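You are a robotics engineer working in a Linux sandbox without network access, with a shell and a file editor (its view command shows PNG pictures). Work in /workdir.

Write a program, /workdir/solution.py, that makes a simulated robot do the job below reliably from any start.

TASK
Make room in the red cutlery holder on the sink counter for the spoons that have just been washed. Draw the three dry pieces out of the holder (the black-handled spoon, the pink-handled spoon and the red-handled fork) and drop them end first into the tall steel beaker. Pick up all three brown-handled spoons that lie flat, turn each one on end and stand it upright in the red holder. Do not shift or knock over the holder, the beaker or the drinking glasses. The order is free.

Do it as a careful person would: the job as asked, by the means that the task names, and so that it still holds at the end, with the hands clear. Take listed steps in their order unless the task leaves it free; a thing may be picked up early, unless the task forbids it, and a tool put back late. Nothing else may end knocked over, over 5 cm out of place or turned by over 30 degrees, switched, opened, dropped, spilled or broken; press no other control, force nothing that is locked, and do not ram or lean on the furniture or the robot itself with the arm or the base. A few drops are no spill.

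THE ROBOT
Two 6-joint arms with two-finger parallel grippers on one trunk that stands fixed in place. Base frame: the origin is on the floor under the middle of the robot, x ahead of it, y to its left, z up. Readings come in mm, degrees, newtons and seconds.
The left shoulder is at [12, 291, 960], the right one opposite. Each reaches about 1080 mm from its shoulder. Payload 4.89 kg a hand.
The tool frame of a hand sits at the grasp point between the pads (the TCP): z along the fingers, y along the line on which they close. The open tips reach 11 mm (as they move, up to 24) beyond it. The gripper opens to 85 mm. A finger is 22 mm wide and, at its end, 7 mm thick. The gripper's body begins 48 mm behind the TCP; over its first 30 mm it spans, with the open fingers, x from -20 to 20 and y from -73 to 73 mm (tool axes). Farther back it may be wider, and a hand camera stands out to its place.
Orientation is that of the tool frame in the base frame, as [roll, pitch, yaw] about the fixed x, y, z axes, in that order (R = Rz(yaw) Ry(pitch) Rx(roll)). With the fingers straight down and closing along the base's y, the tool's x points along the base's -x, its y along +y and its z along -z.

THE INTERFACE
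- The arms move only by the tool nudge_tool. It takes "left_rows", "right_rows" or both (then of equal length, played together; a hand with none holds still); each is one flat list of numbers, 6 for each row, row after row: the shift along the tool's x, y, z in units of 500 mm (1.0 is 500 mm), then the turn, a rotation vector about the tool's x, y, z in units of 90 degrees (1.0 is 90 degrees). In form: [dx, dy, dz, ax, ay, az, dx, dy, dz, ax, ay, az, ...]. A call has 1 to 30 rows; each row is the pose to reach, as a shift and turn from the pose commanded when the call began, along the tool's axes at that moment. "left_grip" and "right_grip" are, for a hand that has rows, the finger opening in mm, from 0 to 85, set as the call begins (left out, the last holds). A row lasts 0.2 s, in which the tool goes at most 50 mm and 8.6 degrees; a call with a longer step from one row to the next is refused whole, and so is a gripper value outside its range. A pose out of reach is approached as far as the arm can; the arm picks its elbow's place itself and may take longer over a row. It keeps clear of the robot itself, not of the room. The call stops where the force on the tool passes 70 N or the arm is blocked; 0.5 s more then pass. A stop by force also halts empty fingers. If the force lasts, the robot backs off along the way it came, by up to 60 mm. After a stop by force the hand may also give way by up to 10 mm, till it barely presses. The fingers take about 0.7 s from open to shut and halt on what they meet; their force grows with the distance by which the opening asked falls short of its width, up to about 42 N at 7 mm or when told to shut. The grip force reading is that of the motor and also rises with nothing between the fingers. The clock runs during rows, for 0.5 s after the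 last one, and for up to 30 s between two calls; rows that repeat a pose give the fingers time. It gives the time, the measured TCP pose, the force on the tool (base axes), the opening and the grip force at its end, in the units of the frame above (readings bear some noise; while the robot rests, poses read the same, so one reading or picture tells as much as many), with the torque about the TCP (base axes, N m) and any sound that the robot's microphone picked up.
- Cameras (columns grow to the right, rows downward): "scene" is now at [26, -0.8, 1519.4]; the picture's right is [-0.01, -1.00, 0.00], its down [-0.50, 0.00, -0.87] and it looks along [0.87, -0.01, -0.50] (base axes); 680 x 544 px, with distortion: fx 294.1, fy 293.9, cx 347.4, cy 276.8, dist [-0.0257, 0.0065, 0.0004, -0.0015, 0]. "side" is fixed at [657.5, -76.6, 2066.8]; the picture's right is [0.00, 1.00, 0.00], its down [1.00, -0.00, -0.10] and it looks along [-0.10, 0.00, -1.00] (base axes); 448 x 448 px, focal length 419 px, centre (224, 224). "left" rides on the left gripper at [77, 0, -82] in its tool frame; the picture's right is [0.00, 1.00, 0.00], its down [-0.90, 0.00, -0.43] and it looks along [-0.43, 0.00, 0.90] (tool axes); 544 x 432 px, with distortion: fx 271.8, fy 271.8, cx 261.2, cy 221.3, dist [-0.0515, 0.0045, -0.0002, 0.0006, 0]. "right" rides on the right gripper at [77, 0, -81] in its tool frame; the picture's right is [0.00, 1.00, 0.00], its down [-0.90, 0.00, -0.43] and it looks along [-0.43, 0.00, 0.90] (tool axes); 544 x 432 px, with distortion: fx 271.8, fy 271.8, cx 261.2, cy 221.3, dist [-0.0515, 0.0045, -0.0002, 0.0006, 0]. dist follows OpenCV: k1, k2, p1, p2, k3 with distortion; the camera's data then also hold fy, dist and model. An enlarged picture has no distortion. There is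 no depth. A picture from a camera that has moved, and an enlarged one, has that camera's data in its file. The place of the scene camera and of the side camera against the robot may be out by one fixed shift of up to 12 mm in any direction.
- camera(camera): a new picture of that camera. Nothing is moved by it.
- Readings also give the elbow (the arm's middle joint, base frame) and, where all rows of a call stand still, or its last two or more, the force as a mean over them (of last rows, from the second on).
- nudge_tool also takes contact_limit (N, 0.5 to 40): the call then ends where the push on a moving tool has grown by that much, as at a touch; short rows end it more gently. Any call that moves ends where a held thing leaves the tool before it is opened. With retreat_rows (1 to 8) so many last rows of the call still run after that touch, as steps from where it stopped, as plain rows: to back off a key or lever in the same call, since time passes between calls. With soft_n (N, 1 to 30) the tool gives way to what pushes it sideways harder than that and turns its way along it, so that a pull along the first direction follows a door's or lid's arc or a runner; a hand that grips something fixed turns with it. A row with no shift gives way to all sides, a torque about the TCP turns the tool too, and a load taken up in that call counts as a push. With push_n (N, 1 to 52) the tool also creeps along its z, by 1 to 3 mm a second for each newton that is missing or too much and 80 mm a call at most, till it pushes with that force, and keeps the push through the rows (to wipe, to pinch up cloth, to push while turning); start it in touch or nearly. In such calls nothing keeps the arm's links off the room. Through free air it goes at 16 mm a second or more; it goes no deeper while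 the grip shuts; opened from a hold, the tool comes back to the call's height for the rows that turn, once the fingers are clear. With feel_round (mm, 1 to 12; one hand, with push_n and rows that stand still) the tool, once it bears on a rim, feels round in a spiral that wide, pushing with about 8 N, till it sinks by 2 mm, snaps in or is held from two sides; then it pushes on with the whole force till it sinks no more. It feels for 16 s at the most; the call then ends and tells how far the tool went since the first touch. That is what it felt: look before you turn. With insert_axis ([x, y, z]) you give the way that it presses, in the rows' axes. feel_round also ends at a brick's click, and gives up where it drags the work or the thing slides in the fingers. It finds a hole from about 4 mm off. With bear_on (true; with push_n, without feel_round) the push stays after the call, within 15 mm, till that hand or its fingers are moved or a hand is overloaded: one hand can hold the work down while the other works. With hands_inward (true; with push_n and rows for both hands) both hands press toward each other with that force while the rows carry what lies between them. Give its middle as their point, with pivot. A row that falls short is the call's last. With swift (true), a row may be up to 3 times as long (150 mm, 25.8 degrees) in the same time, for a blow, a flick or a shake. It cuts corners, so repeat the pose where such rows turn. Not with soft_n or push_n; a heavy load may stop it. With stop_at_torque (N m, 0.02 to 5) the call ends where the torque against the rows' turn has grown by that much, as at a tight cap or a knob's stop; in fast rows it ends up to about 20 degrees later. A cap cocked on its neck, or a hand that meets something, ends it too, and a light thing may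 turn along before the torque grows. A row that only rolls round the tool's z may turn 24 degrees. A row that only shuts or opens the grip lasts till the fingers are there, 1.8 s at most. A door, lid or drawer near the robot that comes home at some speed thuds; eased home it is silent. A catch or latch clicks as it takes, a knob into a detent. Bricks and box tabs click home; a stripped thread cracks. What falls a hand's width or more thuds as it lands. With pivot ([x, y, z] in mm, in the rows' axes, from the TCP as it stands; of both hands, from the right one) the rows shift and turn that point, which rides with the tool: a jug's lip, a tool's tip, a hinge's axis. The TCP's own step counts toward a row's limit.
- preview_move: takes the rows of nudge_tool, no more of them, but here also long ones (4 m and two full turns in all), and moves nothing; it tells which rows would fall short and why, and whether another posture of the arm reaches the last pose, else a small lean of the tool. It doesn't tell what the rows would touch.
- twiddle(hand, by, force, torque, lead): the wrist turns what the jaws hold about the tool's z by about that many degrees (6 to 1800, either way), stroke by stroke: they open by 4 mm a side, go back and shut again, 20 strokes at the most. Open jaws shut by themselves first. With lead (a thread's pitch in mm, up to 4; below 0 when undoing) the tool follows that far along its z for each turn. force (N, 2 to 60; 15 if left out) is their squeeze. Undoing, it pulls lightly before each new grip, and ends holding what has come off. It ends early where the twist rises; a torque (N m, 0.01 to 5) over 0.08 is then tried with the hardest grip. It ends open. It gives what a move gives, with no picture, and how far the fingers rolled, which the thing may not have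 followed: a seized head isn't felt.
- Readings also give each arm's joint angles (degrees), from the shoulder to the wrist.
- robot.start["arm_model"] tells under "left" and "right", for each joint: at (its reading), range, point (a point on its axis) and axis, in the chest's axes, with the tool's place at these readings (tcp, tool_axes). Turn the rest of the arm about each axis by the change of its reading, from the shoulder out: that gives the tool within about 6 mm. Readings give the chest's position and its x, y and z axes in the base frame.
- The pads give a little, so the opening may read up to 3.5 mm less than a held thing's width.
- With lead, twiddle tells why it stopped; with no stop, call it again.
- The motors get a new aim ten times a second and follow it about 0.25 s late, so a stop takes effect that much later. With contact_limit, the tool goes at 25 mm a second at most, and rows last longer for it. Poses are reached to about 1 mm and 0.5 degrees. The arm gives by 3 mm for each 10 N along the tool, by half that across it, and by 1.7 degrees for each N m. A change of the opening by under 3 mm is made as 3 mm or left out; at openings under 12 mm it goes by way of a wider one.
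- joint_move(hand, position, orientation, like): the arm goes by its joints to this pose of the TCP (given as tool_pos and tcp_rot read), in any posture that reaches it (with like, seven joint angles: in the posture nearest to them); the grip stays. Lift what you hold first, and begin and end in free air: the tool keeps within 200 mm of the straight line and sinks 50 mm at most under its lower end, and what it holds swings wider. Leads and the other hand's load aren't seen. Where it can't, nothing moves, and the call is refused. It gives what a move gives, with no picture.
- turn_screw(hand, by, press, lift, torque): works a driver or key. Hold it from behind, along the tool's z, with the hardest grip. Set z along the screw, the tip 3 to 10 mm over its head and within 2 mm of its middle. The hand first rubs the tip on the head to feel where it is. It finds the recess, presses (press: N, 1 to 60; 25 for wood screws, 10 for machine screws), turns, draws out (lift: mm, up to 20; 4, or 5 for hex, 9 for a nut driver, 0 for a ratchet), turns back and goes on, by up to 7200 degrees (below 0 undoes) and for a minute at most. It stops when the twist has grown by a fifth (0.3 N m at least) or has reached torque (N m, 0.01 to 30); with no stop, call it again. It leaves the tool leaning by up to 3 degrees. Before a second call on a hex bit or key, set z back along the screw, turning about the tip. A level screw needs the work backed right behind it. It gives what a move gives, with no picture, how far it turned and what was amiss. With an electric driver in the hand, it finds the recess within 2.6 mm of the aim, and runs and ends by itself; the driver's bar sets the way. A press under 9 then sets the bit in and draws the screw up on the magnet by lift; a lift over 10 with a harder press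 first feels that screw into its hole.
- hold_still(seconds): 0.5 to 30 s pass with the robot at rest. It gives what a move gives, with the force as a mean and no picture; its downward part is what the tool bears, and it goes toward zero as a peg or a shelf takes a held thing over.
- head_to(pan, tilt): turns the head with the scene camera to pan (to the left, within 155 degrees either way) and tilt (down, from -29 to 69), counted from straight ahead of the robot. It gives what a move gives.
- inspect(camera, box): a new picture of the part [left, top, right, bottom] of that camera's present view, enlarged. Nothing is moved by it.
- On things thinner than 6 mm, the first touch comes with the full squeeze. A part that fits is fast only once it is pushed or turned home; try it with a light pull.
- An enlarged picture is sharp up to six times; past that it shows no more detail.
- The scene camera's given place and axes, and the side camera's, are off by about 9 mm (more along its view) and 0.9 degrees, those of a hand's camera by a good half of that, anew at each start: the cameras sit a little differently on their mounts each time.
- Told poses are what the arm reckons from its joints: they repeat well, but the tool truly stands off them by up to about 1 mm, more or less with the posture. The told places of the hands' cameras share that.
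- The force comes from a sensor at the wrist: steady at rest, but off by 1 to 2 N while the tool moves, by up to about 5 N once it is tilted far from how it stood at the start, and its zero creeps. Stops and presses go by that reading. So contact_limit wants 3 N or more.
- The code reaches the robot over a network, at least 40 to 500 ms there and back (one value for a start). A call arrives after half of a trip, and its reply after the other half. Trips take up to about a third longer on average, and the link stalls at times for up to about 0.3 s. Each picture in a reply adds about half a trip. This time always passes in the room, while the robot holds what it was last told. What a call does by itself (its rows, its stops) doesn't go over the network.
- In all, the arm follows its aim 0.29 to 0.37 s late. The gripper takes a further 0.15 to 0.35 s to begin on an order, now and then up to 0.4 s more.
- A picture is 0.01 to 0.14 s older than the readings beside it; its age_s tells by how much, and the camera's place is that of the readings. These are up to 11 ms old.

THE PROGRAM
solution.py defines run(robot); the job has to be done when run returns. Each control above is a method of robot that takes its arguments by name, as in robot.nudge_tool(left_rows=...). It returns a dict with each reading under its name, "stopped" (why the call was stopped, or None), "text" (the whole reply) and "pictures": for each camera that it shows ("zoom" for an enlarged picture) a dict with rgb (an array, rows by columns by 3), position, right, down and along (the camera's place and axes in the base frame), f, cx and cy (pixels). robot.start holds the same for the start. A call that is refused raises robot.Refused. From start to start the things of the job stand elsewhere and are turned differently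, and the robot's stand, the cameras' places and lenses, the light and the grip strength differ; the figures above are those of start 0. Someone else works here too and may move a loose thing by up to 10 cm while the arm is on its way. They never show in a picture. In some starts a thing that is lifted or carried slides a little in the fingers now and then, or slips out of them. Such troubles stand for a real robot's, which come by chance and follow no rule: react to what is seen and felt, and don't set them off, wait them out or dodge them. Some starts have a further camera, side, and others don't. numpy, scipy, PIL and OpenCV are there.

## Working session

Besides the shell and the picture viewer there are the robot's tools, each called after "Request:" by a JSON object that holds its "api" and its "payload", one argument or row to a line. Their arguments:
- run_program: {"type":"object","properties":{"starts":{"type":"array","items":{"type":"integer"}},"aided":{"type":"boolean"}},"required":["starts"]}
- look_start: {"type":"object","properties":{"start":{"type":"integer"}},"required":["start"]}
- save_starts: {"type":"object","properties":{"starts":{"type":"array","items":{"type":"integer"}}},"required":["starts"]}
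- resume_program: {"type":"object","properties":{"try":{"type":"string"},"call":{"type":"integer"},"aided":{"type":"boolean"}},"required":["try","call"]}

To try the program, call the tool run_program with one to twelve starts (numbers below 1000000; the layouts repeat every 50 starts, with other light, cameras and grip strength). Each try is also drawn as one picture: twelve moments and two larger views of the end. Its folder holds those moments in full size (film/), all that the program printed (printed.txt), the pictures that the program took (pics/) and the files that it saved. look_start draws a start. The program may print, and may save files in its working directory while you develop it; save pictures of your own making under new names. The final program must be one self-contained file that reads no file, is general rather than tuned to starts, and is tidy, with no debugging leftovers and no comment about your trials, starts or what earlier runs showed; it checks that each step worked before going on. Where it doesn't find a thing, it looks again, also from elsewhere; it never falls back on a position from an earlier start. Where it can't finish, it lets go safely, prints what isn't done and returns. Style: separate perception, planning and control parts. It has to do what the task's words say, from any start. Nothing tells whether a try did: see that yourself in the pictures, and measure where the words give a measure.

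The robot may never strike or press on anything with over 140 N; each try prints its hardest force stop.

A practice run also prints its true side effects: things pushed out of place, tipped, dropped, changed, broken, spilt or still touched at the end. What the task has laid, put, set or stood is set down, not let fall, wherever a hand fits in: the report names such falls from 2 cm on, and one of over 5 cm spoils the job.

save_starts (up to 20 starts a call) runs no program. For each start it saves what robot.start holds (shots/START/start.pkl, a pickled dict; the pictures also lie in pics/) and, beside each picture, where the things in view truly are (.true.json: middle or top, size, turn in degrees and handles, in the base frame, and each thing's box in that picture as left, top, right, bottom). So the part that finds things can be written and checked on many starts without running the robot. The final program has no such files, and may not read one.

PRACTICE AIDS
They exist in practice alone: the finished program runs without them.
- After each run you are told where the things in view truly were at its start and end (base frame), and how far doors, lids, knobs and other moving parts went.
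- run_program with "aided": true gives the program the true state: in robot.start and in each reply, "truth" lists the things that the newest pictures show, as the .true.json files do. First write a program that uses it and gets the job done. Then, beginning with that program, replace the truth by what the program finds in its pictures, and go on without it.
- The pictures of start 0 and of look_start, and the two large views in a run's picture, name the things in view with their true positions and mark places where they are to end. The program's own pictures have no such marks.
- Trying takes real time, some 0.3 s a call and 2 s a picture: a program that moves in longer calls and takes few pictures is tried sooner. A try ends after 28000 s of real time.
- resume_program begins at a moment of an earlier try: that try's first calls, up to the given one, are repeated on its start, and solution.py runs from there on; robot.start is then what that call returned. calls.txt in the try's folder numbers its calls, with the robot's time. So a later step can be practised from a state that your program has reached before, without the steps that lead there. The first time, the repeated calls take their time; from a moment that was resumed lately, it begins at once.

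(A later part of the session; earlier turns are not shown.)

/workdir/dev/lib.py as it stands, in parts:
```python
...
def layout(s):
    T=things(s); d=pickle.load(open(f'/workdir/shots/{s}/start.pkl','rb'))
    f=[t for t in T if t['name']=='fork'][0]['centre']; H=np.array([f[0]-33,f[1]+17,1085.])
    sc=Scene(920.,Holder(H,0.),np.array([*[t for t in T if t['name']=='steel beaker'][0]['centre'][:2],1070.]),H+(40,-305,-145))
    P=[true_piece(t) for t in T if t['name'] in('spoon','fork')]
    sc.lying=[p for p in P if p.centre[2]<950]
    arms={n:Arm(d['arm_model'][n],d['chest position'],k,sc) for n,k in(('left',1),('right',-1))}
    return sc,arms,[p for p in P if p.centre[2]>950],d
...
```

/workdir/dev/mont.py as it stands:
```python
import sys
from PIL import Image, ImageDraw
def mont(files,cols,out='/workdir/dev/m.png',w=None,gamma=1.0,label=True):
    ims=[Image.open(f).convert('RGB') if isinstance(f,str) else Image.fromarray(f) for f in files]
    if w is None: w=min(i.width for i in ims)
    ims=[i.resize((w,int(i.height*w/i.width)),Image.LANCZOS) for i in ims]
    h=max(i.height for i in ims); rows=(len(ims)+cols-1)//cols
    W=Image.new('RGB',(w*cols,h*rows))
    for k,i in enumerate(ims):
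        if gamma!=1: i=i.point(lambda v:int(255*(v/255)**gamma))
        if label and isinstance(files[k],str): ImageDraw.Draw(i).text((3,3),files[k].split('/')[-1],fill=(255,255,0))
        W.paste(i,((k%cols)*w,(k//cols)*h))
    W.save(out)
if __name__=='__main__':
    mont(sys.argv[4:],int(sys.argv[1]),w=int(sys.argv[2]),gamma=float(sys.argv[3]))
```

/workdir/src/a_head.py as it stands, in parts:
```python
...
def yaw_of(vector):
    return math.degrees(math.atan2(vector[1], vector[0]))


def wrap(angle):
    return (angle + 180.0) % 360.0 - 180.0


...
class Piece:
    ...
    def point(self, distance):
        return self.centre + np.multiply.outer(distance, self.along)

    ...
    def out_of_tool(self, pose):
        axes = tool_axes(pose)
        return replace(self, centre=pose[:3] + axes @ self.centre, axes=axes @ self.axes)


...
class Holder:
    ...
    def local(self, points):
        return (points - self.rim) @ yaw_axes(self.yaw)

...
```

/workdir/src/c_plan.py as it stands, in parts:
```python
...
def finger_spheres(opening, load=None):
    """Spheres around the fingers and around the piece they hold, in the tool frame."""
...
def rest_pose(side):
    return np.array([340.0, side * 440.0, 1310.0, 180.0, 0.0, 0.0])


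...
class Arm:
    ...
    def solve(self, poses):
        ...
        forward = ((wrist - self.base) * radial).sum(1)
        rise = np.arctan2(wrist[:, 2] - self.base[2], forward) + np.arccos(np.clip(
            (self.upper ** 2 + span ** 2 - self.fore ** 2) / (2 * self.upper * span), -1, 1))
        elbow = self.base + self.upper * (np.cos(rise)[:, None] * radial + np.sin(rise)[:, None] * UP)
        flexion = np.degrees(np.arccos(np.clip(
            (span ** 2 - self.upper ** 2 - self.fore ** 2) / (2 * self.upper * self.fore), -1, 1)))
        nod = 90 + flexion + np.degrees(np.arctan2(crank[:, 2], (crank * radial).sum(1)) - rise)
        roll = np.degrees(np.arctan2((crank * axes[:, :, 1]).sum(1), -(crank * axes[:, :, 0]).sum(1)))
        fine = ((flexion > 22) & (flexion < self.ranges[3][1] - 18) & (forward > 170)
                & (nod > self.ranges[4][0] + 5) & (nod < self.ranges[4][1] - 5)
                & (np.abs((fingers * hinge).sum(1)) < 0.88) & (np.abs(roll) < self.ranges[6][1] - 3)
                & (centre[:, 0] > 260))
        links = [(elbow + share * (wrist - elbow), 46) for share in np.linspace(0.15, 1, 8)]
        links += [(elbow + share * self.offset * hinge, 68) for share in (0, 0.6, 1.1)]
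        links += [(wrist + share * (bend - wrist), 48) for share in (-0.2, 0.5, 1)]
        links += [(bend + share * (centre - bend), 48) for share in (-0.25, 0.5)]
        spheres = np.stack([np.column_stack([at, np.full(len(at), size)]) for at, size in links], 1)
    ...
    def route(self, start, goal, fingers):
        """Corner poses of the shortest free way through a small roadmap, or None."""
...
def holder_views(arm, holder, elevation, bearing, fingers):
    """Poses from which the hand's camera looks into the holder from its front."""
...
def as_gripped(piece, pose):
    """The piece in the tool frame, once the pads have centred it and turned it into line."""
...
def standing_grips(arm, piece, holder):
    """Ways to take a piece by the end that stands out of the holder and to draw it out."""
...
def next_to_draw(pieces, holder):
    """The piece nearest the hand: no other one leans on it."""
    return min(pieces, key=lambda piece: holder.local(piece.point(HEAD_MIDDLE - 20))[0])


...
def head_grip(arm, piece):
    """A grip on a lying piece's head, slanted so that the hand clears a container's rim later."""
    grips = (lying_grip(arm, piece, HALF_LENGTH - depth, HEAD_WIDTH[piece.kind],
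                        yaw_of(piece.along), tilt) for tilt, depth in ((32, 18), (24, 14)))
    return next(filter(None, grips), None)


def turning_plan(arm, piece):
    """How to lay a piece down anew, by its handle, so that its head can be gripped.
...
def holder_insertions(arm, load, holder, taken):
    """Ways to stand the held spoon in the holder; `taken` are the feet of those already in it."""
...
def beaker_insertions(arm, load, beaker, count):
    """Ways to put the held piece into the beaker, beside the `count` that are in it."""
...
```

```bash
cd /workdir; sed -i 's/forward > 170/forward > 120/; s/\[340.0, side \* 440.0/[350.0, side * 440.0/' src/c_plan.py; cat > dev/t4.py <<'E'
from lib import *
for s in range(30):
    sc,arms,st,d=layout(s); A=arms['right']; out=[]; t0=time.time()
    for e,b in((32,12),(50,-8)):
        if next(holder_views(A,sc.holder,e,b,finger_spheres(85)),None) is None: out.append('NOVIEW')
    for k in range(3):
        p=next_to_draw(st,sc.holder); st.remove(p)
        g=next(standing_grips(A,p,sc.holder),None)
        if g is None: out.append('NOGRIP'); continue
        L=as_gripped(p,g.at); i=next(beaker_insertions(A,L,sc.beaker,k),None)
        r=i and A.route(g.after,i[0],finger_spheres(30,L))
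        out.append(f"{p.kind[0]}{g.at[3]:.0f}/{g.at[5]:.0f}w{g.width:.0f}>"+(f"{i[0][3]:.0f}r{len(r) if r else 'NONE'}" if i else 'NOINS'))
    taken=[]
    for p in sorted(sc.lying,key=lambda p:p.centre[1]):
        sc.lying.remove(p); sc.free_spots.append(p.centre); o=''
        for n,A in arms.items():
            g=head_grip(A,p); q=p
            if g: o+=f'{n[0]}{-g.at[5]:.0f}'
            elif (n=='left')==(p.centre[1]>0):
                pl=turning_plan(A,p)
                if pl: q=pl[2]; g=head_grip(A,q); o+=f'{n[0]}T{wrap(yaw_of(q.along)-yaw_of(p.along)):.0f}d{np.linalg.norm(q.centre-p.centre):.0f}'
                else: o+='NOTURN'
            if g:
                L=as_gripped(q,g.at); i=next(holder_insertions(A,L,sc.holder,taken),None)
                if i: ft=sc.holder.local(L.out_of_tool(i[1]).point(-92.5)); r=A.route(g.after,i[0],finger_spheres(30,L)); o+=f"({ft[0]:.0f},{ft[1]:.0f})r{len(r) if r else 'NONE'}"
                else: o+='NOINS'
        taken.append(ft); out.append(o)
    print(s,' '.join(out),round(time.time()-t0,1))
E
cd dev; python3 t4.py
```

```text
0 s-1/52w30>-30rNONE s9/52w30>-30rNONE f0/52w19>-30rNONE l32(1,41)r3r32(1,-41)r3 lT-60d0(1,41)r4 lT-30d0(-21,41)r3 3.1
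1 s-1/52w30>-30rNONE s9/52w30>-30rNONE f0/52w19>-30rNONE r32(1,-41)r5 rT60d0(1,41)r3 l32(-21,41)r3 2.9
2 s-1/52w30>-30rNONE s9/52w30>-30rNONE f0/52w19>-30rNONE rT-120d0(1,-41)r3 l32(1,41)r3r32(1,41)r3 l32(-21,41)r3r32(-21,-41)r4 2.5
3 s-1/52w30>-30rNONE s9/52w30>-30rNONE f0/52w19>-30rNONE r32(1,-41)r3 l32(1,41)r3r32(1,41)r3 l32(-21,41)r4r32(-21,-41)r3 2.9
4 s-1/52w30>-30rNONE s9/52w30>-30rNONE f0/52w19>-30rNONE l32(1,41)r3r32(1,-41)r3 l32(1,41)r3r32(1,41)r4 lT-120d0(-21,41)r3 3.3
5 s-1/52w30>-30rNONE s9/52w30>-30rNONE f0/52w19>-30rNONE rT90d0(1,-41)r4 lT-60d0(1,41)r4 lT-30d0(-21,41)r3 2.8
6 s-1/52w30>-30rNONE s9/52w30>-30rNONE f0/52w19>-30rNONE l32(1,41)r3r32(1,-41)r3 lT60d0(1,41)r3 l32(-21,41)r3 2.1
7 s-1/52w30>-30rNONE s9/52w30>-30rNONE f0/52w19>-30rNONE l32(1,41)r3r32(1,-41)r3 lT-60d0(1,41)r4 l32(-21,41)r3 2.5
8 s-1/52w30>-30rNONE s9/52w30>-30rNONE f0/52w19>-30rNONE l32(1,41)r4r24NOINS lT-60d0(1,-41)r4 lT-180d0(-21,41)r3 2.6
9 s-1/52w30>-45rNONE s9/52w30>-30rNONE f0/52w19>-30rNONE l32(1,41)r3r32(1,-41)r3 lT-60d0(-21,-41)r5 l32(1,41)r3 2.7
10 s-1/52w30>NOINS s9/52w30>-30rNONE f0/52w19>-30rNONE rT-120d0(1,-41)r3 l32(1,41)r3r32(1,41)r3 lT30d0(-21,41)r3 1.3
11 s-1/52w30>-30rNONE s9/52w30>-30rNONE f0/52w19>-30rNONE l32(1,41)r3r32(1,-41)r4 lT-60d0(1,41)r4 l24(-21,41)r3 3.9
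12 s-1/52w30>-30rNONE s9/52w30>-30rNONE f0/52w19>-30rNONE rT90d0(1,-41)r4 lT60d0(1,41)r3 NOTURN 2.5
13 s-1/52w30>-15rNONE s9/52w30>-30rNONE f0/52w19>-30rNONE l32(1,41)r3r32(1,-41)r3 lT30d0(1,41)r3 lT30d0(-21,41)r3 2.1
14 s-1/52w30>-30rNONE s9/52w30>-30rNONE f0/52w19>-30rNONE NOTURN lT-30d0(1,-41)r3 NOTURN 2.2
15 s-1/52w30>-30rNONE s16/45w30>-30rNONE f0/52w19>-30rNONE rT60d0(1,-41)r3 lT-60d0(1,41)r4 lT-60d0(-21,41)r3 2.3
16 s-1/52w30>-30rNONE s9/45w30>-30rNONE f0/52w19>-30rNONE l32(1,41)r3r32(1,-41)r3 lT60d0(1,41)r3 l32(-21,41)r3r32(-21,-41)r3 3.0
17 s-1/52w30>-15rNONE s9/52w30>-30rNONE f0/52w19>-30rNONE NOTURN lT60d0(1,41)r3 l32(-21,41)r4r32(-32,-41)r3 2.0
18 s-1/52w30>-30rNONE s9/52w30>-30rNONE f0/52w19>-30rNONE rT-90d0(1,-41)r3 l32(1,41)r3r32(1,41)r3 lT30d0(-21,41)r3 2.1
19 s-1/52w30>-30rNONE s9/52w30>-30rNONE f0/52w19>-30rNONE l32(1,41)r3r32(1,-41)r4 lT60d0(1,41)r3 l32(-21,41)r3 2.8
20 s-1/52w30>-30rNONE s9/45w30>-30rNONE f0/52w19>-30rNONE rT-150d0(1,-41)r3 l32(1,41)r3r32(1,41)r3 l32(-21,41)r4r32(-21,-41)r3 3.5
21 s-1/52w30>-30rNONE s16/45w30>-30rNONE f0/52w19>-30rNONE rT60d0(1,-41)r4 l32(1,41)r3 lT60d0(-21,41)r3 2.4
22 s-1/52w30>-30rNONE s9/52w30>-30rNONE f0/52w19>-30rNONE rT30d0(1,-41)r3 l32(1,41)r3r32(1,41)r3 l32(-21,41)r3r32(-21,-41)r3 3.7
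23 s-1/52w30>-30rNONE s9/52w30>-30rNONE f0/52w19>-30rNONE rT60d0(1,-41)r4 lT-60d0(1,41)r3 lT60d0(-21,41)r3 2.7
24 s-1/52w30>-45rNONE s9/52w30>-45rNONE f0/52w19>-30rNONE rT-30d0(1,-41)r3 l32(1,41)r3r32(1,41)r3 lT60d0(-21,41)r3 1.9
25 s-1/52w30>-30rNONE s9/52w30>-30rNONE f0/52w19>-30rNONE rT-60d0(1,-41)r3 l32(1,41)r3r32(1,41)r3 lT-90d0(-21,41)r3 1.9
26 s-1/52w30>-30rNONE s9/52w30>-30rNONE f0/52w19>-30rNONE rT90d0(1,-41)r4 l32(1,41)r3r32(1,41)r3 l32(-21,41)r3 2.6
27 s-1/52w30>-30rNONE s9/52w30>-30rNONE f0/52w19>-30rNONE rT120d0(1,-41)r3 lT-90d0(1,41)r4 lT30d0(-21,41)r3 2.2
28 s-1/52w30>-45rNONE s9/52w30>-45rNONE f0/52w19>-30rNONE l32(1,41)r3r32(1,-41)r3 lT-60d0(1,41)r3 lT60d0(-21,41)r3 2.4
29 s-1/52w30>-15rNONE s9/52w30>-30rNONE f0/52w19>-30rNONE rT-180d0(1,-41)r3 lT60d0(1,41)r3 l32(-21,41)r4 1.8
```

```bash
cd /workdir && wc -l src/*.py dev/*.py && cat src/a_head.py && cat src/b_perc.py
```

```text
  130 src/a_head.py
  403 src/b_perc.py
  365 src/c_plan.py
  335 src/d_ctrl.py
   56 dev/base.py
   66 dev/cal_test.py
   34 dev/e1.py
   42 dev/e2.py
   29 dev/e3.py
   36 dev/lib.py
   31 dev/meas.py
   15 dev/mont.py
   10 dev/summ.py
   18 dev/t1.py
   31 dev/t2.py
    9 dev/t3.py
   28 dev/t4.py
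  100 dev/wrap.py
 1738 total
"""Move the dry cutlery from the red holder to the beaker; stand the washed spoons in the holder.

Every piece is carried by the sides of its head, so that it goes into its container handle first.
The file has four parts: shared geometry, perception, planning and control. Lengths are in mm and
angles in degrees, in the robot's base frame unless said otherwise.
"""
import heapq
import itertools
import math
from dataclasses import dataclass, field, replace

import cv2
import numpy as np
from scipy.optimize import least_squares
from scipy.spatial.transform import Rotation

# ==================================================================================================
# Shared geometry
# ==================================================================================================

COUNTER_HEIGHT = 920.0                          # nominal; measured when the cameras are calibrated
WORK_AREA = ((380.0, -620.0), (1020.0, 680.0))  # corners of the area that the arms can serve
HOLDER_HALF = np.array([51.0, 84.0])            # half depth and half width at the rim
HOLDER_HEIGHT = 165.0
HOLDER_WALL = 5.0
HOLDER_FLOOR = 4.0
BEAKER_RADII = (47.7, 52.5)                     # inner and outer edge of the rim
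BEAKER_HEIGHT = 150.0
BEAKER_FLOOR = 7.0
TRAY_RADIUS = 125.0
TRAY_HEIGHT = 20.0
GLASS_HEIGHT = 100.0
HALF_LENGTH = 92.5                              # of a piece of cutlery
HALF_THICKNESS = 4.0
HANDLE_WIDTH = 14.0
HEAD_WIDTH = {"spoon": 30.0, "fork": 19.0}      # as the fingers feel it
HEAD_MIDDLE = 68.0                              # from the middle of the piece

CAMERA_IN_TOOL = np.array([77.0, 0.0, -82.0])
SIGHT_IN_TOOL = np.array([-0.431, 0.0, 0.902])
UP = np.array([0.0, 0.0, 1.0])
FINGERS_DOWN = np.diag([1.0, -1.0, -1.0])


def unit(vectors):
    return vectors / np.maximum(np.linalg.norm(vectors, axis=-1, keepdims=True), 1e-9)


def heading(yaw):
    """Level unit vector(s) for the given yaw(s)."""
    angle = np.radians(yaw)
    return np.stack([np.cos(angle), np.sin(angle), np.zeros_like(angle)], -1)


def yaw_axes(yaw):
    """Rotation matrices about the vertical."""
    ahead = heading(yaw)
    return np.stack([ahead, np.cross(UP, ahead), np.broadcast_to(UP, ahead.shape)], -1)


def yaw_of(vector):
    return math.degrees(math.atan2(vector[1], vector[0]))


def wrap(angle):
    return (angle + 180.0) % 360.0 - 180.0


def place(points, origins, axes):
    """Points given in a body's frame, for each of many poses of that body."""
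    return origins[:, None, :] + points @ np.swapaxes(axes, 1, 2)


def tool_axes(pose):
    """Tool axes of hand pose(s) [x, y, z, yaw, roll, pitch].

    At zero roll and pitch the fingers point down and the camera stands out towards the yaw.
    Pitch swings the fingers towards the yaw, which brings the camera on top.
    """
    angles = np.asarray(pose)[..., 3:] * (1, 1, -1)
    return Rotation.from_euler("ZXY", angles, degrees=True).as_matrix() @ FINGERS_DOWN


def hand_pose(position, axes):
    angles = Rotation.from_matrix(axes @ FINGERS_DOWN).as_euler("ZXY", degrees=True)
    return np.concatenate([position, angles * (1, 1, -1)])


def shifted(pose, shift):
    return np.concatenate([pose[:3] + shift, pose[3:]])


@dataclass(eq=False)
class Piece:
    """A piece of cutlery. Its axes run towards the head, across the head and through its face."""
    kind: str
    centre: np.ndarray
    axes: np.ndarray
    score: float = 0.0
    brown: bool = False

    @property
    def along(self):
        return self.axes[:, 0]

    def point(self, distance):
        return self.centre + np.multiply.outer(distance, self.along)

    def into_tool(self, pose):
        axes = tool_axes(pose)
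        return replace(self, centre=(self.centre - pose[:3]) @ axes, axes=axes.T @ self.axes)

    def out_of_tool(self, pose):
        axes = tool_axes(pose)
        return replace(self, centre=pose[:3] + axes @ self.centre, axes=axes @ self.axes)


@dataclass(eq=False)
class Holder:
    """The cutlery holder: the middle of its rim, and the yaw of the divider in it."""
    rim: np.ndarray
    yaw: float

    def local(self, points):
        return (points - self.rim) @ yaw_axes(self.yaw)

    def world(self, points):
        return self.rim + np.asarray(points) @ yaw_axes(self.yaw).T


# ==================================================================================================
# Perception
# ==================================================================================================

class View:
    """A picture with its camera. `mount` corrects the told camera pose: shift, then turn."""

    def __init__(self, picture, mount=(0.0,) * 6):
        told = Rotation.from_matrix(
            np.column_stack([picture["right"], picture["down"], picture["along"]]))
        self.rgb = picture["rgb"]
        self.position = np.asarray(picture["position"], float) + told.apply(mount[:3])
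        self.axes = (told * Rotation.from_rotvec(mount[3:6], degrees=True)).as_matrix()
        self.focal = np.array([picture["f"], picture.get("fy", picture["f"])])
        self.middle = np.array([picture["cx"], picture["cy"]])
        self.distortion = np.asarray(picture.get("dist", np.zeros(5)), float)
        self.size = np.array(self.rgb.shape[1::-1])
        self.edge_fields = {}

    def project(self, points):
        seen = (points - self.position) @ self.axes
        flat = np.clip(seen[..., :2] / np.maximum(seen[..., 2:], 1e-3), -2.0, 2.0)
        if self.distortion.any():
            k1, k2, p1, p2, k3 = self.distortion
            x, y = flat[..., 0], flat[..., 1]
            square = x * x + y * y
            gain = 1 + square * (k1 + square * (k2 + square * k3))
            flat = np.stack([x * gain + 2 * p1 * x * y + p2 * (square + 2 * x * x),
                             y * gain + 2 * p2 * x * y + p1 * (square + 2 * y * y)], -1)
        return flat * self.focal + self.middle

    def shows(self, points):
        pixels = self.project(points)
        return ((pixels > 2) & (pixels < self.size - 3)).all(-1)

    def on_plane(self, pixels, height):
        flat = ((pixels - self.middle) / self.focal).reshape(-1, 1, 2)
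        flat = cv2.undistortPoints(flat, np.eye(3), self.distortion).reshape(-1, 2)
        rays = np.column_stack([flat, np.ones(len(flat))]) @ self.axes.T
        return self.position + rays * (height - self.position[2]) / rays[:, 2:]

    def pixels_per_mm(self, point):
        return self.focal[0] / max((point - self.position) @ self.axes[:, 2], 50.0)

    def colours(self, points):
        return sample(self.rgb, self.project(points)).astype(float)

    def edge_match(self, outline, origins, axes, slack):
        """For each pose and outline point, how well an edge within `slack` mm runs along it."""
        blur = round(slack * self.pixels_per_mm(origins[0]) * 2) / 2
        if blur not in self.edge_fields:
            self.edge_fields[blur] = edge_field(self.rgb, blur)
        pixels = self.project(place(outline[:, :3], origins, axes))
        ahead = self.project(place(outline[:, :3] + outline[:, 3:], origins, axes))
        return (sample(self.edge_fields[blur], pixels) * doubled(unit(ahead - pixels))).sum(-1)


def sample(image, pixels):
    """The image's values at the given pixels; zero outside it."""
    columns, rows = np.moveaxis(np.rint(pixels).astype(int), -1, 0)
    inside = (columns >= 0) & (columns < image.shape[1]) & (rows >= 0) & (rows < image.shape[0])
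    values = image[rows * inside, columns * inside]
    values[~inside] = 0
    return values


def doubled(directions):
    """Directions with their angle doubled, so that opposite ones become equal."""
    x, y = directions[..., 0], directions[..., 1]
    return np.stack([x * x - y * y, 2 * x * y], -1)


def edge_field(rgb, blur):
    """Doubled edge direction at each pixel; its length nears 1 wherever an edge is clear."""
    tones = cv2.GaussianBlur(np.log(rgb.astype(np.float32) + 25), (0, 0), 1.0)
    slopes = np.stack([cv2.Sobel(tones, -1, 1, 0), cv2.Sobel(tones, -1, 0, 1)], -1) / 8
    energy = (slopes ** 2).sum((2, 3))
    edges = -doubled(slopes).sum(2) / (energy + 0.025 ** 2)[..., None]
    return cv2.GaussianBlur(edges, (0, 0), max(blur, 0.5))


def plan_image(views, corner, shape, height, step):
    """The views laid onto a level plane (columns along x, rows along y), and where they reach."""
    rows, columns = np.indices(shape)
    points = np.stack([corner[0] + columns * step, corner[1] + rows * step,
                       np.full(shape, height)], -1)
    image, covered = np.zeros((*shape, 3), np.uint8), np.zeros(shape, bool)
    for view in views:
        pixels = view.project(points).astype(np.float32)
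        inside = view.shows(points)
        blur = 0.35 * step * view.pixels_per_mm(points.mean((0, 1)))
        smooth = cv2.GaussianBlur(view.rgb, (0, 0), blur)
        image[inside] = cv2.remap(smooth, pixels, None, cv2.INTER_CUBIC)[inside]
        covered |= inside
    return image, covered


def climb(score, start, spread, rounds=9, count=200):
    """Maximise a score of many parameter rows near `start` by the cross-entropy method."""
    random = np.random.default_rng(0)
    mean, covariance = np.array(start, float), np.diag(np.square(spread))
    for _ in range(rounds):
        trials = np.vstack([mean, random.multivariate_normal(mean, covariance, count)])
        best = trials[np.argsort(-score(trials))[:count // 12]]
        mean, covariance = best.mean(0), 0.85 * np.cov(best.T) + 0.15 * covariance
    return mean, float(score(mean[None])[0])


# --- Outlines: rows of [point, direction] in the frame of the thing ---

def line(start, end, count):
    start, end = np.array(start, float), np.array(end, float)
    points = start + (np.arange(count)[:, None] + 0.5) / count * (end - start)
    return np.hstack([points, np.tile(unit(end - start), (count, 1))])


def ellipse(middle, half_x, half_y, count):
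    spokes = heading(np.arange(count) * 360.0 / count)
    scale = (half_x, half_y, 0.0)
    return np.hstack([spokes * scale + (middle, 0, 0), unit(np.cross(UP, spokes) * scale)])


def bar(start, end, width, count, middle=0.0, height=0.0):
    """The two long edges of a strip that runs along x."""
    return np.vstack([line((start, y, height), (end, y, height), count)
                      for y in (middle - width / 2, middle + width / 2)])


HANDLE_SIDES = bar(-HALF_LENGTH, 0, HANDLE_WIDTH, 12, height=1.0)
HANDLE_ENDS = np.vstack([line((x, -6, 2), (x, 6, 2), 3) for x in (-HALF_LENGTH, 0)])
NECK = bar(4, 38, 7, 5)
TINES = (-10.0, -3.3, 3.3, 10.0)
HEADS = {
    "spoon": ellipse(HEAD_MIDDLE, 28.0, 18.0, 28),
    "fork": np.vstack([bar(62, 92, 3.3, 3, y) for y in TINES]
                      + [line((93.5, y - 1, 0), (93.5, y + 1, 0), 2) for y in TINES]),
}
WHOLE = {kind: np.vstack([HANDLE_SIDES, HANDLE_ENDS, NECK, head]) for kind, head in HEADS.items()}
BEAKER_RIM = np.vstack([ellipse(0, radius, radius, 48) for radius in BEAKER_RADII])
TRAY_RIM = ellipse(0, TRAY_RADIUS, TRAY_RADIUS, 96)


def around(point, reach):
    """A square search area."""
    return point[:2] - reach, point[:2] + reach


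def level_poses(parameters, height):
    """Origins and axes for rows of [x, y, yaw]."""
    origins = np.column_stack([parameters[:, :2], np.full(len(parameters), height)])
    return origins, yaw_axes(parameters[:, 2])


def search_level(views, outline, area, height, yaws, count):
    """The best fits of an outline that lies level in the area, as (score, origin, axes, view)."""
    step = 1.5
    corner = np.array(area[0])
    shape = tuple(((np.array(area[1]) - corner) / step).astype(int)[::-1])
    image, covered = plan_image(views, corner, shape, height, step)
    edges = edge_field(image, 0.7) * cv2.erode(covered.astype(np.uint8), np.ones((9, 9)))[..., None]
    radius = int(np.linalg.norm(outline[:, :2], axis=1).max() / step) + 2
    best, best_yaw = np.full(shape, -1.0), np.zeros(shape)
    for yaw in yaws:
        turn = yaw_axes(yaw)[:2, :2].T
        columns, rows = np.rint(outline[:, :2] @ turn / step).astype(int).T + radius
        kernel = np.zeros((2 * radius + 1, 2 * radius + 1, 2), np.float32)
        np.add.at(kernel, (rows, columns), doubled(outline[:, 3:5] @ turn) / len(outline))
        match = sum(cv2.filter2D(edges[..., k], -1, kernel[..., k], borderType=cv2.BORDER_CONSTANT)
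                    for k in range(2))
        best_yaw[match > best] = yaw
        best = np.maximum(best, match)
    fits = []
    for _ in range(count):
        row, column = np.unravel_index(best.argmax(), shape)
        cv2.circle(best, (int(column), int(row)), int(18 / step), -1.0, -1)
        start = np.array([*(corner + step * np.array([column, row])), best_yaw[row, column]])
        view = min(views, key=lambda v: np.abs(v.project((*start[:2], height)) / v.size - 0.5).max())
        fit, score = climb(
            lambda rows, v=view: v.edge_match(outline, *level_poses(rows, height), 0.7).mean(1),
            start, (1.5, 1.5, 1.5), rounds=5, count=100)
        origins, axes = level_poses(fit[None], height)
        fits.append((score, origins[0], axes[0], view))
    return sorted(fits, key=lambda fit: -fit[0])


# --- Calibration of a hand camera ---

def match_patches(first, second, middle, height, reach):
    """Pixels of the same spots of the counter's pattern in two views."""
    corner, shape, half = middle[:2] - (200, 300), (600, 400), 18
    plans, shared = [], np.ones(shape, np.uint8)
    for view in (first, second):
        image, covered = plan_image([view], corner, shape, height, 1.0)
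        tones = np.log(image.astype(np.float32).mean(2) + 8)
        plans.append(cv2.GaussianBlur(tones, (0, 0), 1) - cv2.GaussianBlur(tones, (0, 0), 6))
        shared &= covered
    wide = half + reach
    shared = cv2.erode(shared, np.ones((2 * wide + 1, 2 * wide + 1)), borderValue=0)
    pairs = []
    for row, column in np.argwhere(shared[::20, ::20]) * 20:
        likeness = cv2.matchTemplate(
            plans[1][row - wide:row + wide + 1, column - wide:column + wide + 1],
            plans[0][row - half:row + half + 1, column - half:column + half + 1],
            cv2.TM_CCOEFF_NORMED)
        _, peak, _, (x, y) = cv2.minMaxLoc(likeness)
        if peak < 0.8 or not (0 < x < 2 * reach and 0 < y < 2 * reach):
            continue
        before = np.array([likeness[y, x - 1], likeness[y - 1, x]])
        after = np.array([likeness[y, x + 1], likeness[y + 1, x]])
        bend = before + after - 2 * peak
        if bend.max() < -0.03:
            spot = corner + (column, row)
            shift = np.array([x, y]) - reach + (before - after) / (2 * bend)
            pairs.append([(*spot, height), (*(spot + shift), height)])
    pairs = np.reshape(pairs, (-1, 2, 3))
    return first.project(pairs[:, 0]), second.project(pairs[:, 1])


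def calibrate(pictures, middle):
    """The mount correction and counter height at which the pictures agree, or None."""
    spread = np.array([5, 5, 5, 0.5, 0.5, 0.5, 3])

    def mismatch(fit, matches):
        views, height = [View(picture, fit) for picture in pictures], COUNTER_HEIGHT + fit[6]
        return np.concatenate([(views[i].on_plane(a, height) - views[j].on_plane(b, height))[:, :2]
                               for i, j, a, b in matches]).ravel()

    fit = np.zeros(7)
    chain = [(k, k + 1) for k in range(len(pictures) - 1)]
    stages = [(chain[:k + 1], 14) for k in range(len(chain))]
    for pairs, reach in stages + [(list(itertools.combinations(range(len(pictures)), 2)), 4)]:
        views = [View(picture, fit) for picture in pictures]
        matches = [(i, j, *match_patches(views[i], views[j], middle, COUNTER_HEIGHT + fit[6], reach))
                   for i, j in pairs]
        matches = [match for match in matches if len(match[2]) >= 15]
        if len(matches) < 0.6 * len(pairs):
            return None
        fit = least_squares(lambda x, m=matches: np.append(mismatch(x, m), x / spread), fit,
                            loss="cauchy").x
    if np.median(np.abs(mismatch(fit, matches))) > 0.6:
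        return None
    return fit[:6], COUNTER_HEIGHT + fit[6]


# --- Containers ---

def holder_wireframe():
    """Points on the holder's rim, foot and corners, and the outward direction at each."""
    corner_radius = 13.0
    points, outward = [], []
    for signs in itertools.product((-1, 1), repeat=2):
        corner = np.append((HOLDER_HALF - corner_radius) * signs, 0.0)
        for axis, share, level in itertools.product((0, 1), (0.12, 0.37, 0.62, 0.87), (0, 1)):
            normal = np.eye(3)[axis] * signs[axis]
            spot = corner * np.where(np.arange(3) == axis, 1.0, share)
            points.append(spot + normal * (corner_radius - level) - UP * HOLDER_HEIGHT * level)
            outward.append(unit(normal + UP * (1 - 2 * level)))
        diagonal = unit(np.append(signs, 0.0))
        for share in (0.15, 0.4, 0.65, 0.9):
            points.append(corner + diagonal * (corner_radius + 1) - UP * HOLDER_HEIGHT * share)
            outward.append(diagonal)
    return np.array(points), np.array(outward)


def find_holder(view, area, counter):
    """The holder, by its red silhouette, or None."""
    red, green, blue = cv2.split(cv2.GaussianBlur(view.rgb.astype(np.float32), (0, 0), 1.0))
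    redness = np.clip(((red - 2 * green + blue) / (red + green + blue + 10) - 0.1) / 0.2, 0, 1)
    points, outward = holder_wireframe()
    height = counter + HOLDER_HEIGHT

    def contrast(rows, gap):
        inner, outer = (
            sample(redness, view.project(place(points + side * outward, *level_poses(rows, height))))
            for side in (-gap, gap))
        return (inner - outer).mean(1)

    grid = np.array(list(itertools.product(np.arange(area[0][0], area[1][0], 14.0),
                                           np.arange(area[0][1], area[1][1], 14.0),
                                           (-60.0, -30.0, 0.0, 30.0, 60.0, 90.0))))
    fit = grid[contrast(grid, 14).argmax()]
    fit, _ = climb(lambda rows: contrast(rows, 8) + contrast(rows, 4), fit, (8, 8, 10))
    fit, score = climb(lambda rows: (contrast(rows, 4) + contrast(rows, 1.2)) / 2, fit, (2, 2, 2))
    holder = Holder(np.array([fit[0], fit[1], height]), wrap(2 * fit[2]) / 2)
    holder.score = score
    return holder if score > 0.1 else None


def find_beaker(views, area, counter):
    """The middle of the beaker's rim, or None."""
    score, middle, _, _ = search_level(views, BEAKER_RIM, area, counter + BEAKER_HEIGHT, [0.0], 3)[0]
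    return middle if score > 0.4 else None


def find_tray(views, area, counter):
    """The middle of the tray that the glasses stand on, or None."""
    score, middle, _, _ = search_level(views, TRAY_RIM, area, counter + TRAY_HEIGHT, [0.0], 3)[0]
    return middle if score > 0.25 else None


# --- Cutlery ---

def handle_colours(view, piece):
    """Colours along the handle's middle and along either side of it."""
    spine = piece.point(np.linspace(-85, -8, 24))
    return [view.colours(spine + piece.axes @ (0, side, 2)) for side in (0, -14, 14)]


def find_lying(views, area, counter, kinds, count=8):
    """The pieces of the given kinds that lie flat in the area, the clearest first."""
    candidates = []
    for kind in kinds:
        for score, centre, axes, view in search_level(
                views, WHOLE[kind], area, counter + HALF_THICKNESS + 1, np.arange(0, 360, 3.0), count):
            piece = Piece(kind, centre, axes, score)
            piece.colours = handle_colours(view, piece)
            piece.brown = True
            candidates.append(piece)
    return distinct(candidates, 0.4, np.linspace(-70, 70, 8))


def distinct(pieces, least_score, stations):
    """The clear pieces, less those that are only a poorer fit to the same spot."""
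    kept = []
    for piece in sorted(pieces, key=lambda p: -p.score):
        spots = piece.point(stations)[:, None]
        overlaps = [np.linalg.norm(spots - other.point(stations), axis=-1).min(1) < 16
                    for other in kept]
        if piece.score > least_score and all(overlap.mean() < 0.2 for overlap in overlaps):
            kept.append(piece)
    return kept


def standing_poses(rows, holder):
    """Origins and axes for rows of [head x, head y, foot x, foot y, spin] in the holder's frame."""
    lean = (rows[:, :2] - rows[:, 2:4]) / (HALF_LENGTH + HEAD_MIDDLE)
    along = unit(np.column_stack([lean, np.sqrt(np.maximum(1 - (lean ** 2).sum(1), 0.1))]))
    across = unit(np.cross(along, heading(rows[:, 4])))
    feet = np.column_stack([rows[:, 2:4], np.full(len(rows), HOLDER_FLOOR + 1 - HOLDER_HEIGHT)])
    axes = np.stack([along, across, np.cross(along, across)], -1)
    return holder.world(feet + along * HALF_LENGTH), yaw_axes(holder.yaw) @ axes


def standing_score(rows, outline, views, holder, slack):
    """Edge match of the part of each posed outline that the holder's walls leave in sight."""
    origins, axes = standing_poses(rows, holder)
    points = holder.local(place(outline[:, :3], origins, axes))
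    inner = HOLDER_HALF - HOLDER_WALL
    total, weight = 0.0, 0.0
    for view in views:
        eye = holder.local(view.position)
        crossing = eye[:2] + (points - eye)[..., :2] * eye[2] / (eye[2] - points[..., 2:])
        seen = (points[..., 2] > 0) | (np.abs(crossing) < inner).all(-1)
        total += (view.edge_match(outline, origins, axes, slack) * seen).sum(1)
        weight += 0.75 * seen.sum(1) + 0.25 * len(outline)
    trespass = (np.maximum(np.abs(rows[:, 2:4]) - inner, 0).sum(1)
                + np.maximum(-rows[:, 3] * np.sign(rows[:, 1]), 0))
    return total / weight - 0.01 * trespass


def find_standing(views, holder, kinds):
    """The pieces that stand head up in the holder, from two or more views, the clearest first."""
    random = np.random.default_rng(0)
    depth, width = HOLDER_HALF - HOLDER_WALL
    rows = random.uniform((-depth, 4, -depth, 4, -70), (depth, width, depth, width, 70), (40000, 5))
    rows[::2] *= (1, -1, 1, -1, 1)
    candidates = []
    for kind in kinds:
        outline = np.vstack([HEADS[kind], NECK])
        rough = np.concatenate([standing_score(part, HEADS[kind][::2], views, holder, 1.5)
                                for part in np.split(rows, 10)])
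        for _ in range(7 if kind == "spoon" else 4):
            fit = rows[rough.argmax()]
            rough[np.linalg.norm(rows[:, :2] - fit[:2], axis=1) < 7] = -1
            for slack, spread in ((1.2, (3, 3, 18, 18, 20)), (0.4, (1.5, 2.5, 8, 8, 10))):
                fit, score = climb(
                    lambda trials, o=outline, s=slack: standing_score(trials, o, views, holder, s),
                    fit, spread, count=300)
            origins, axes = standing_poses(fit[None], holder)
            candidates.append(Piece(kind, origins[0], axes[0], score))
    return distinct(candidates, 0.2, np.array([HEAD_MIDDLE]))


def find_held(view, piece, pivot):
    """Where a held piece really is. Between the pads it can slide and swing about `pivot`."""
    outline = np.vstack([WHOLE[piece.kind], HANDLE_ENDS, HANDLE_ENDS])

    def poses(rows):
        turns = Rotation.from_rotvec(rows[:, :1] * piece.axes[:, 1], degrees=True).as_matrix()
        arms = piece.centre - pivot + rows[:, 1:2] * piece.along + rows[:, 2:] * piece.axes[:, 2]
        return pivot + np.einsum("nij,nj->ni", turns, arms), turns @ piece.axes

    def score(rows, slack):
        doubt = ((rows / (120, 70, 20)) ** 2).sum(1)
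        return view.edge_match(outline, *poses(rows), slack).mean(1) - doubt

    grid = np.array(list(itertools.product(np.arange(-30, 30.1, 0.75), np.arange(-16, 8.1, 2),
                                           (-4, -2, 0, 2, 4))))
    fit, quality = climb(lambda rows: score(rows, 0.4), grid[score(grid, 0.8).argmax()], (1, 2, 1))
    origins, axes = poses(fit[None])
    return replace(piece, centre=origins[0], axes=axes[0], score=quality)
```

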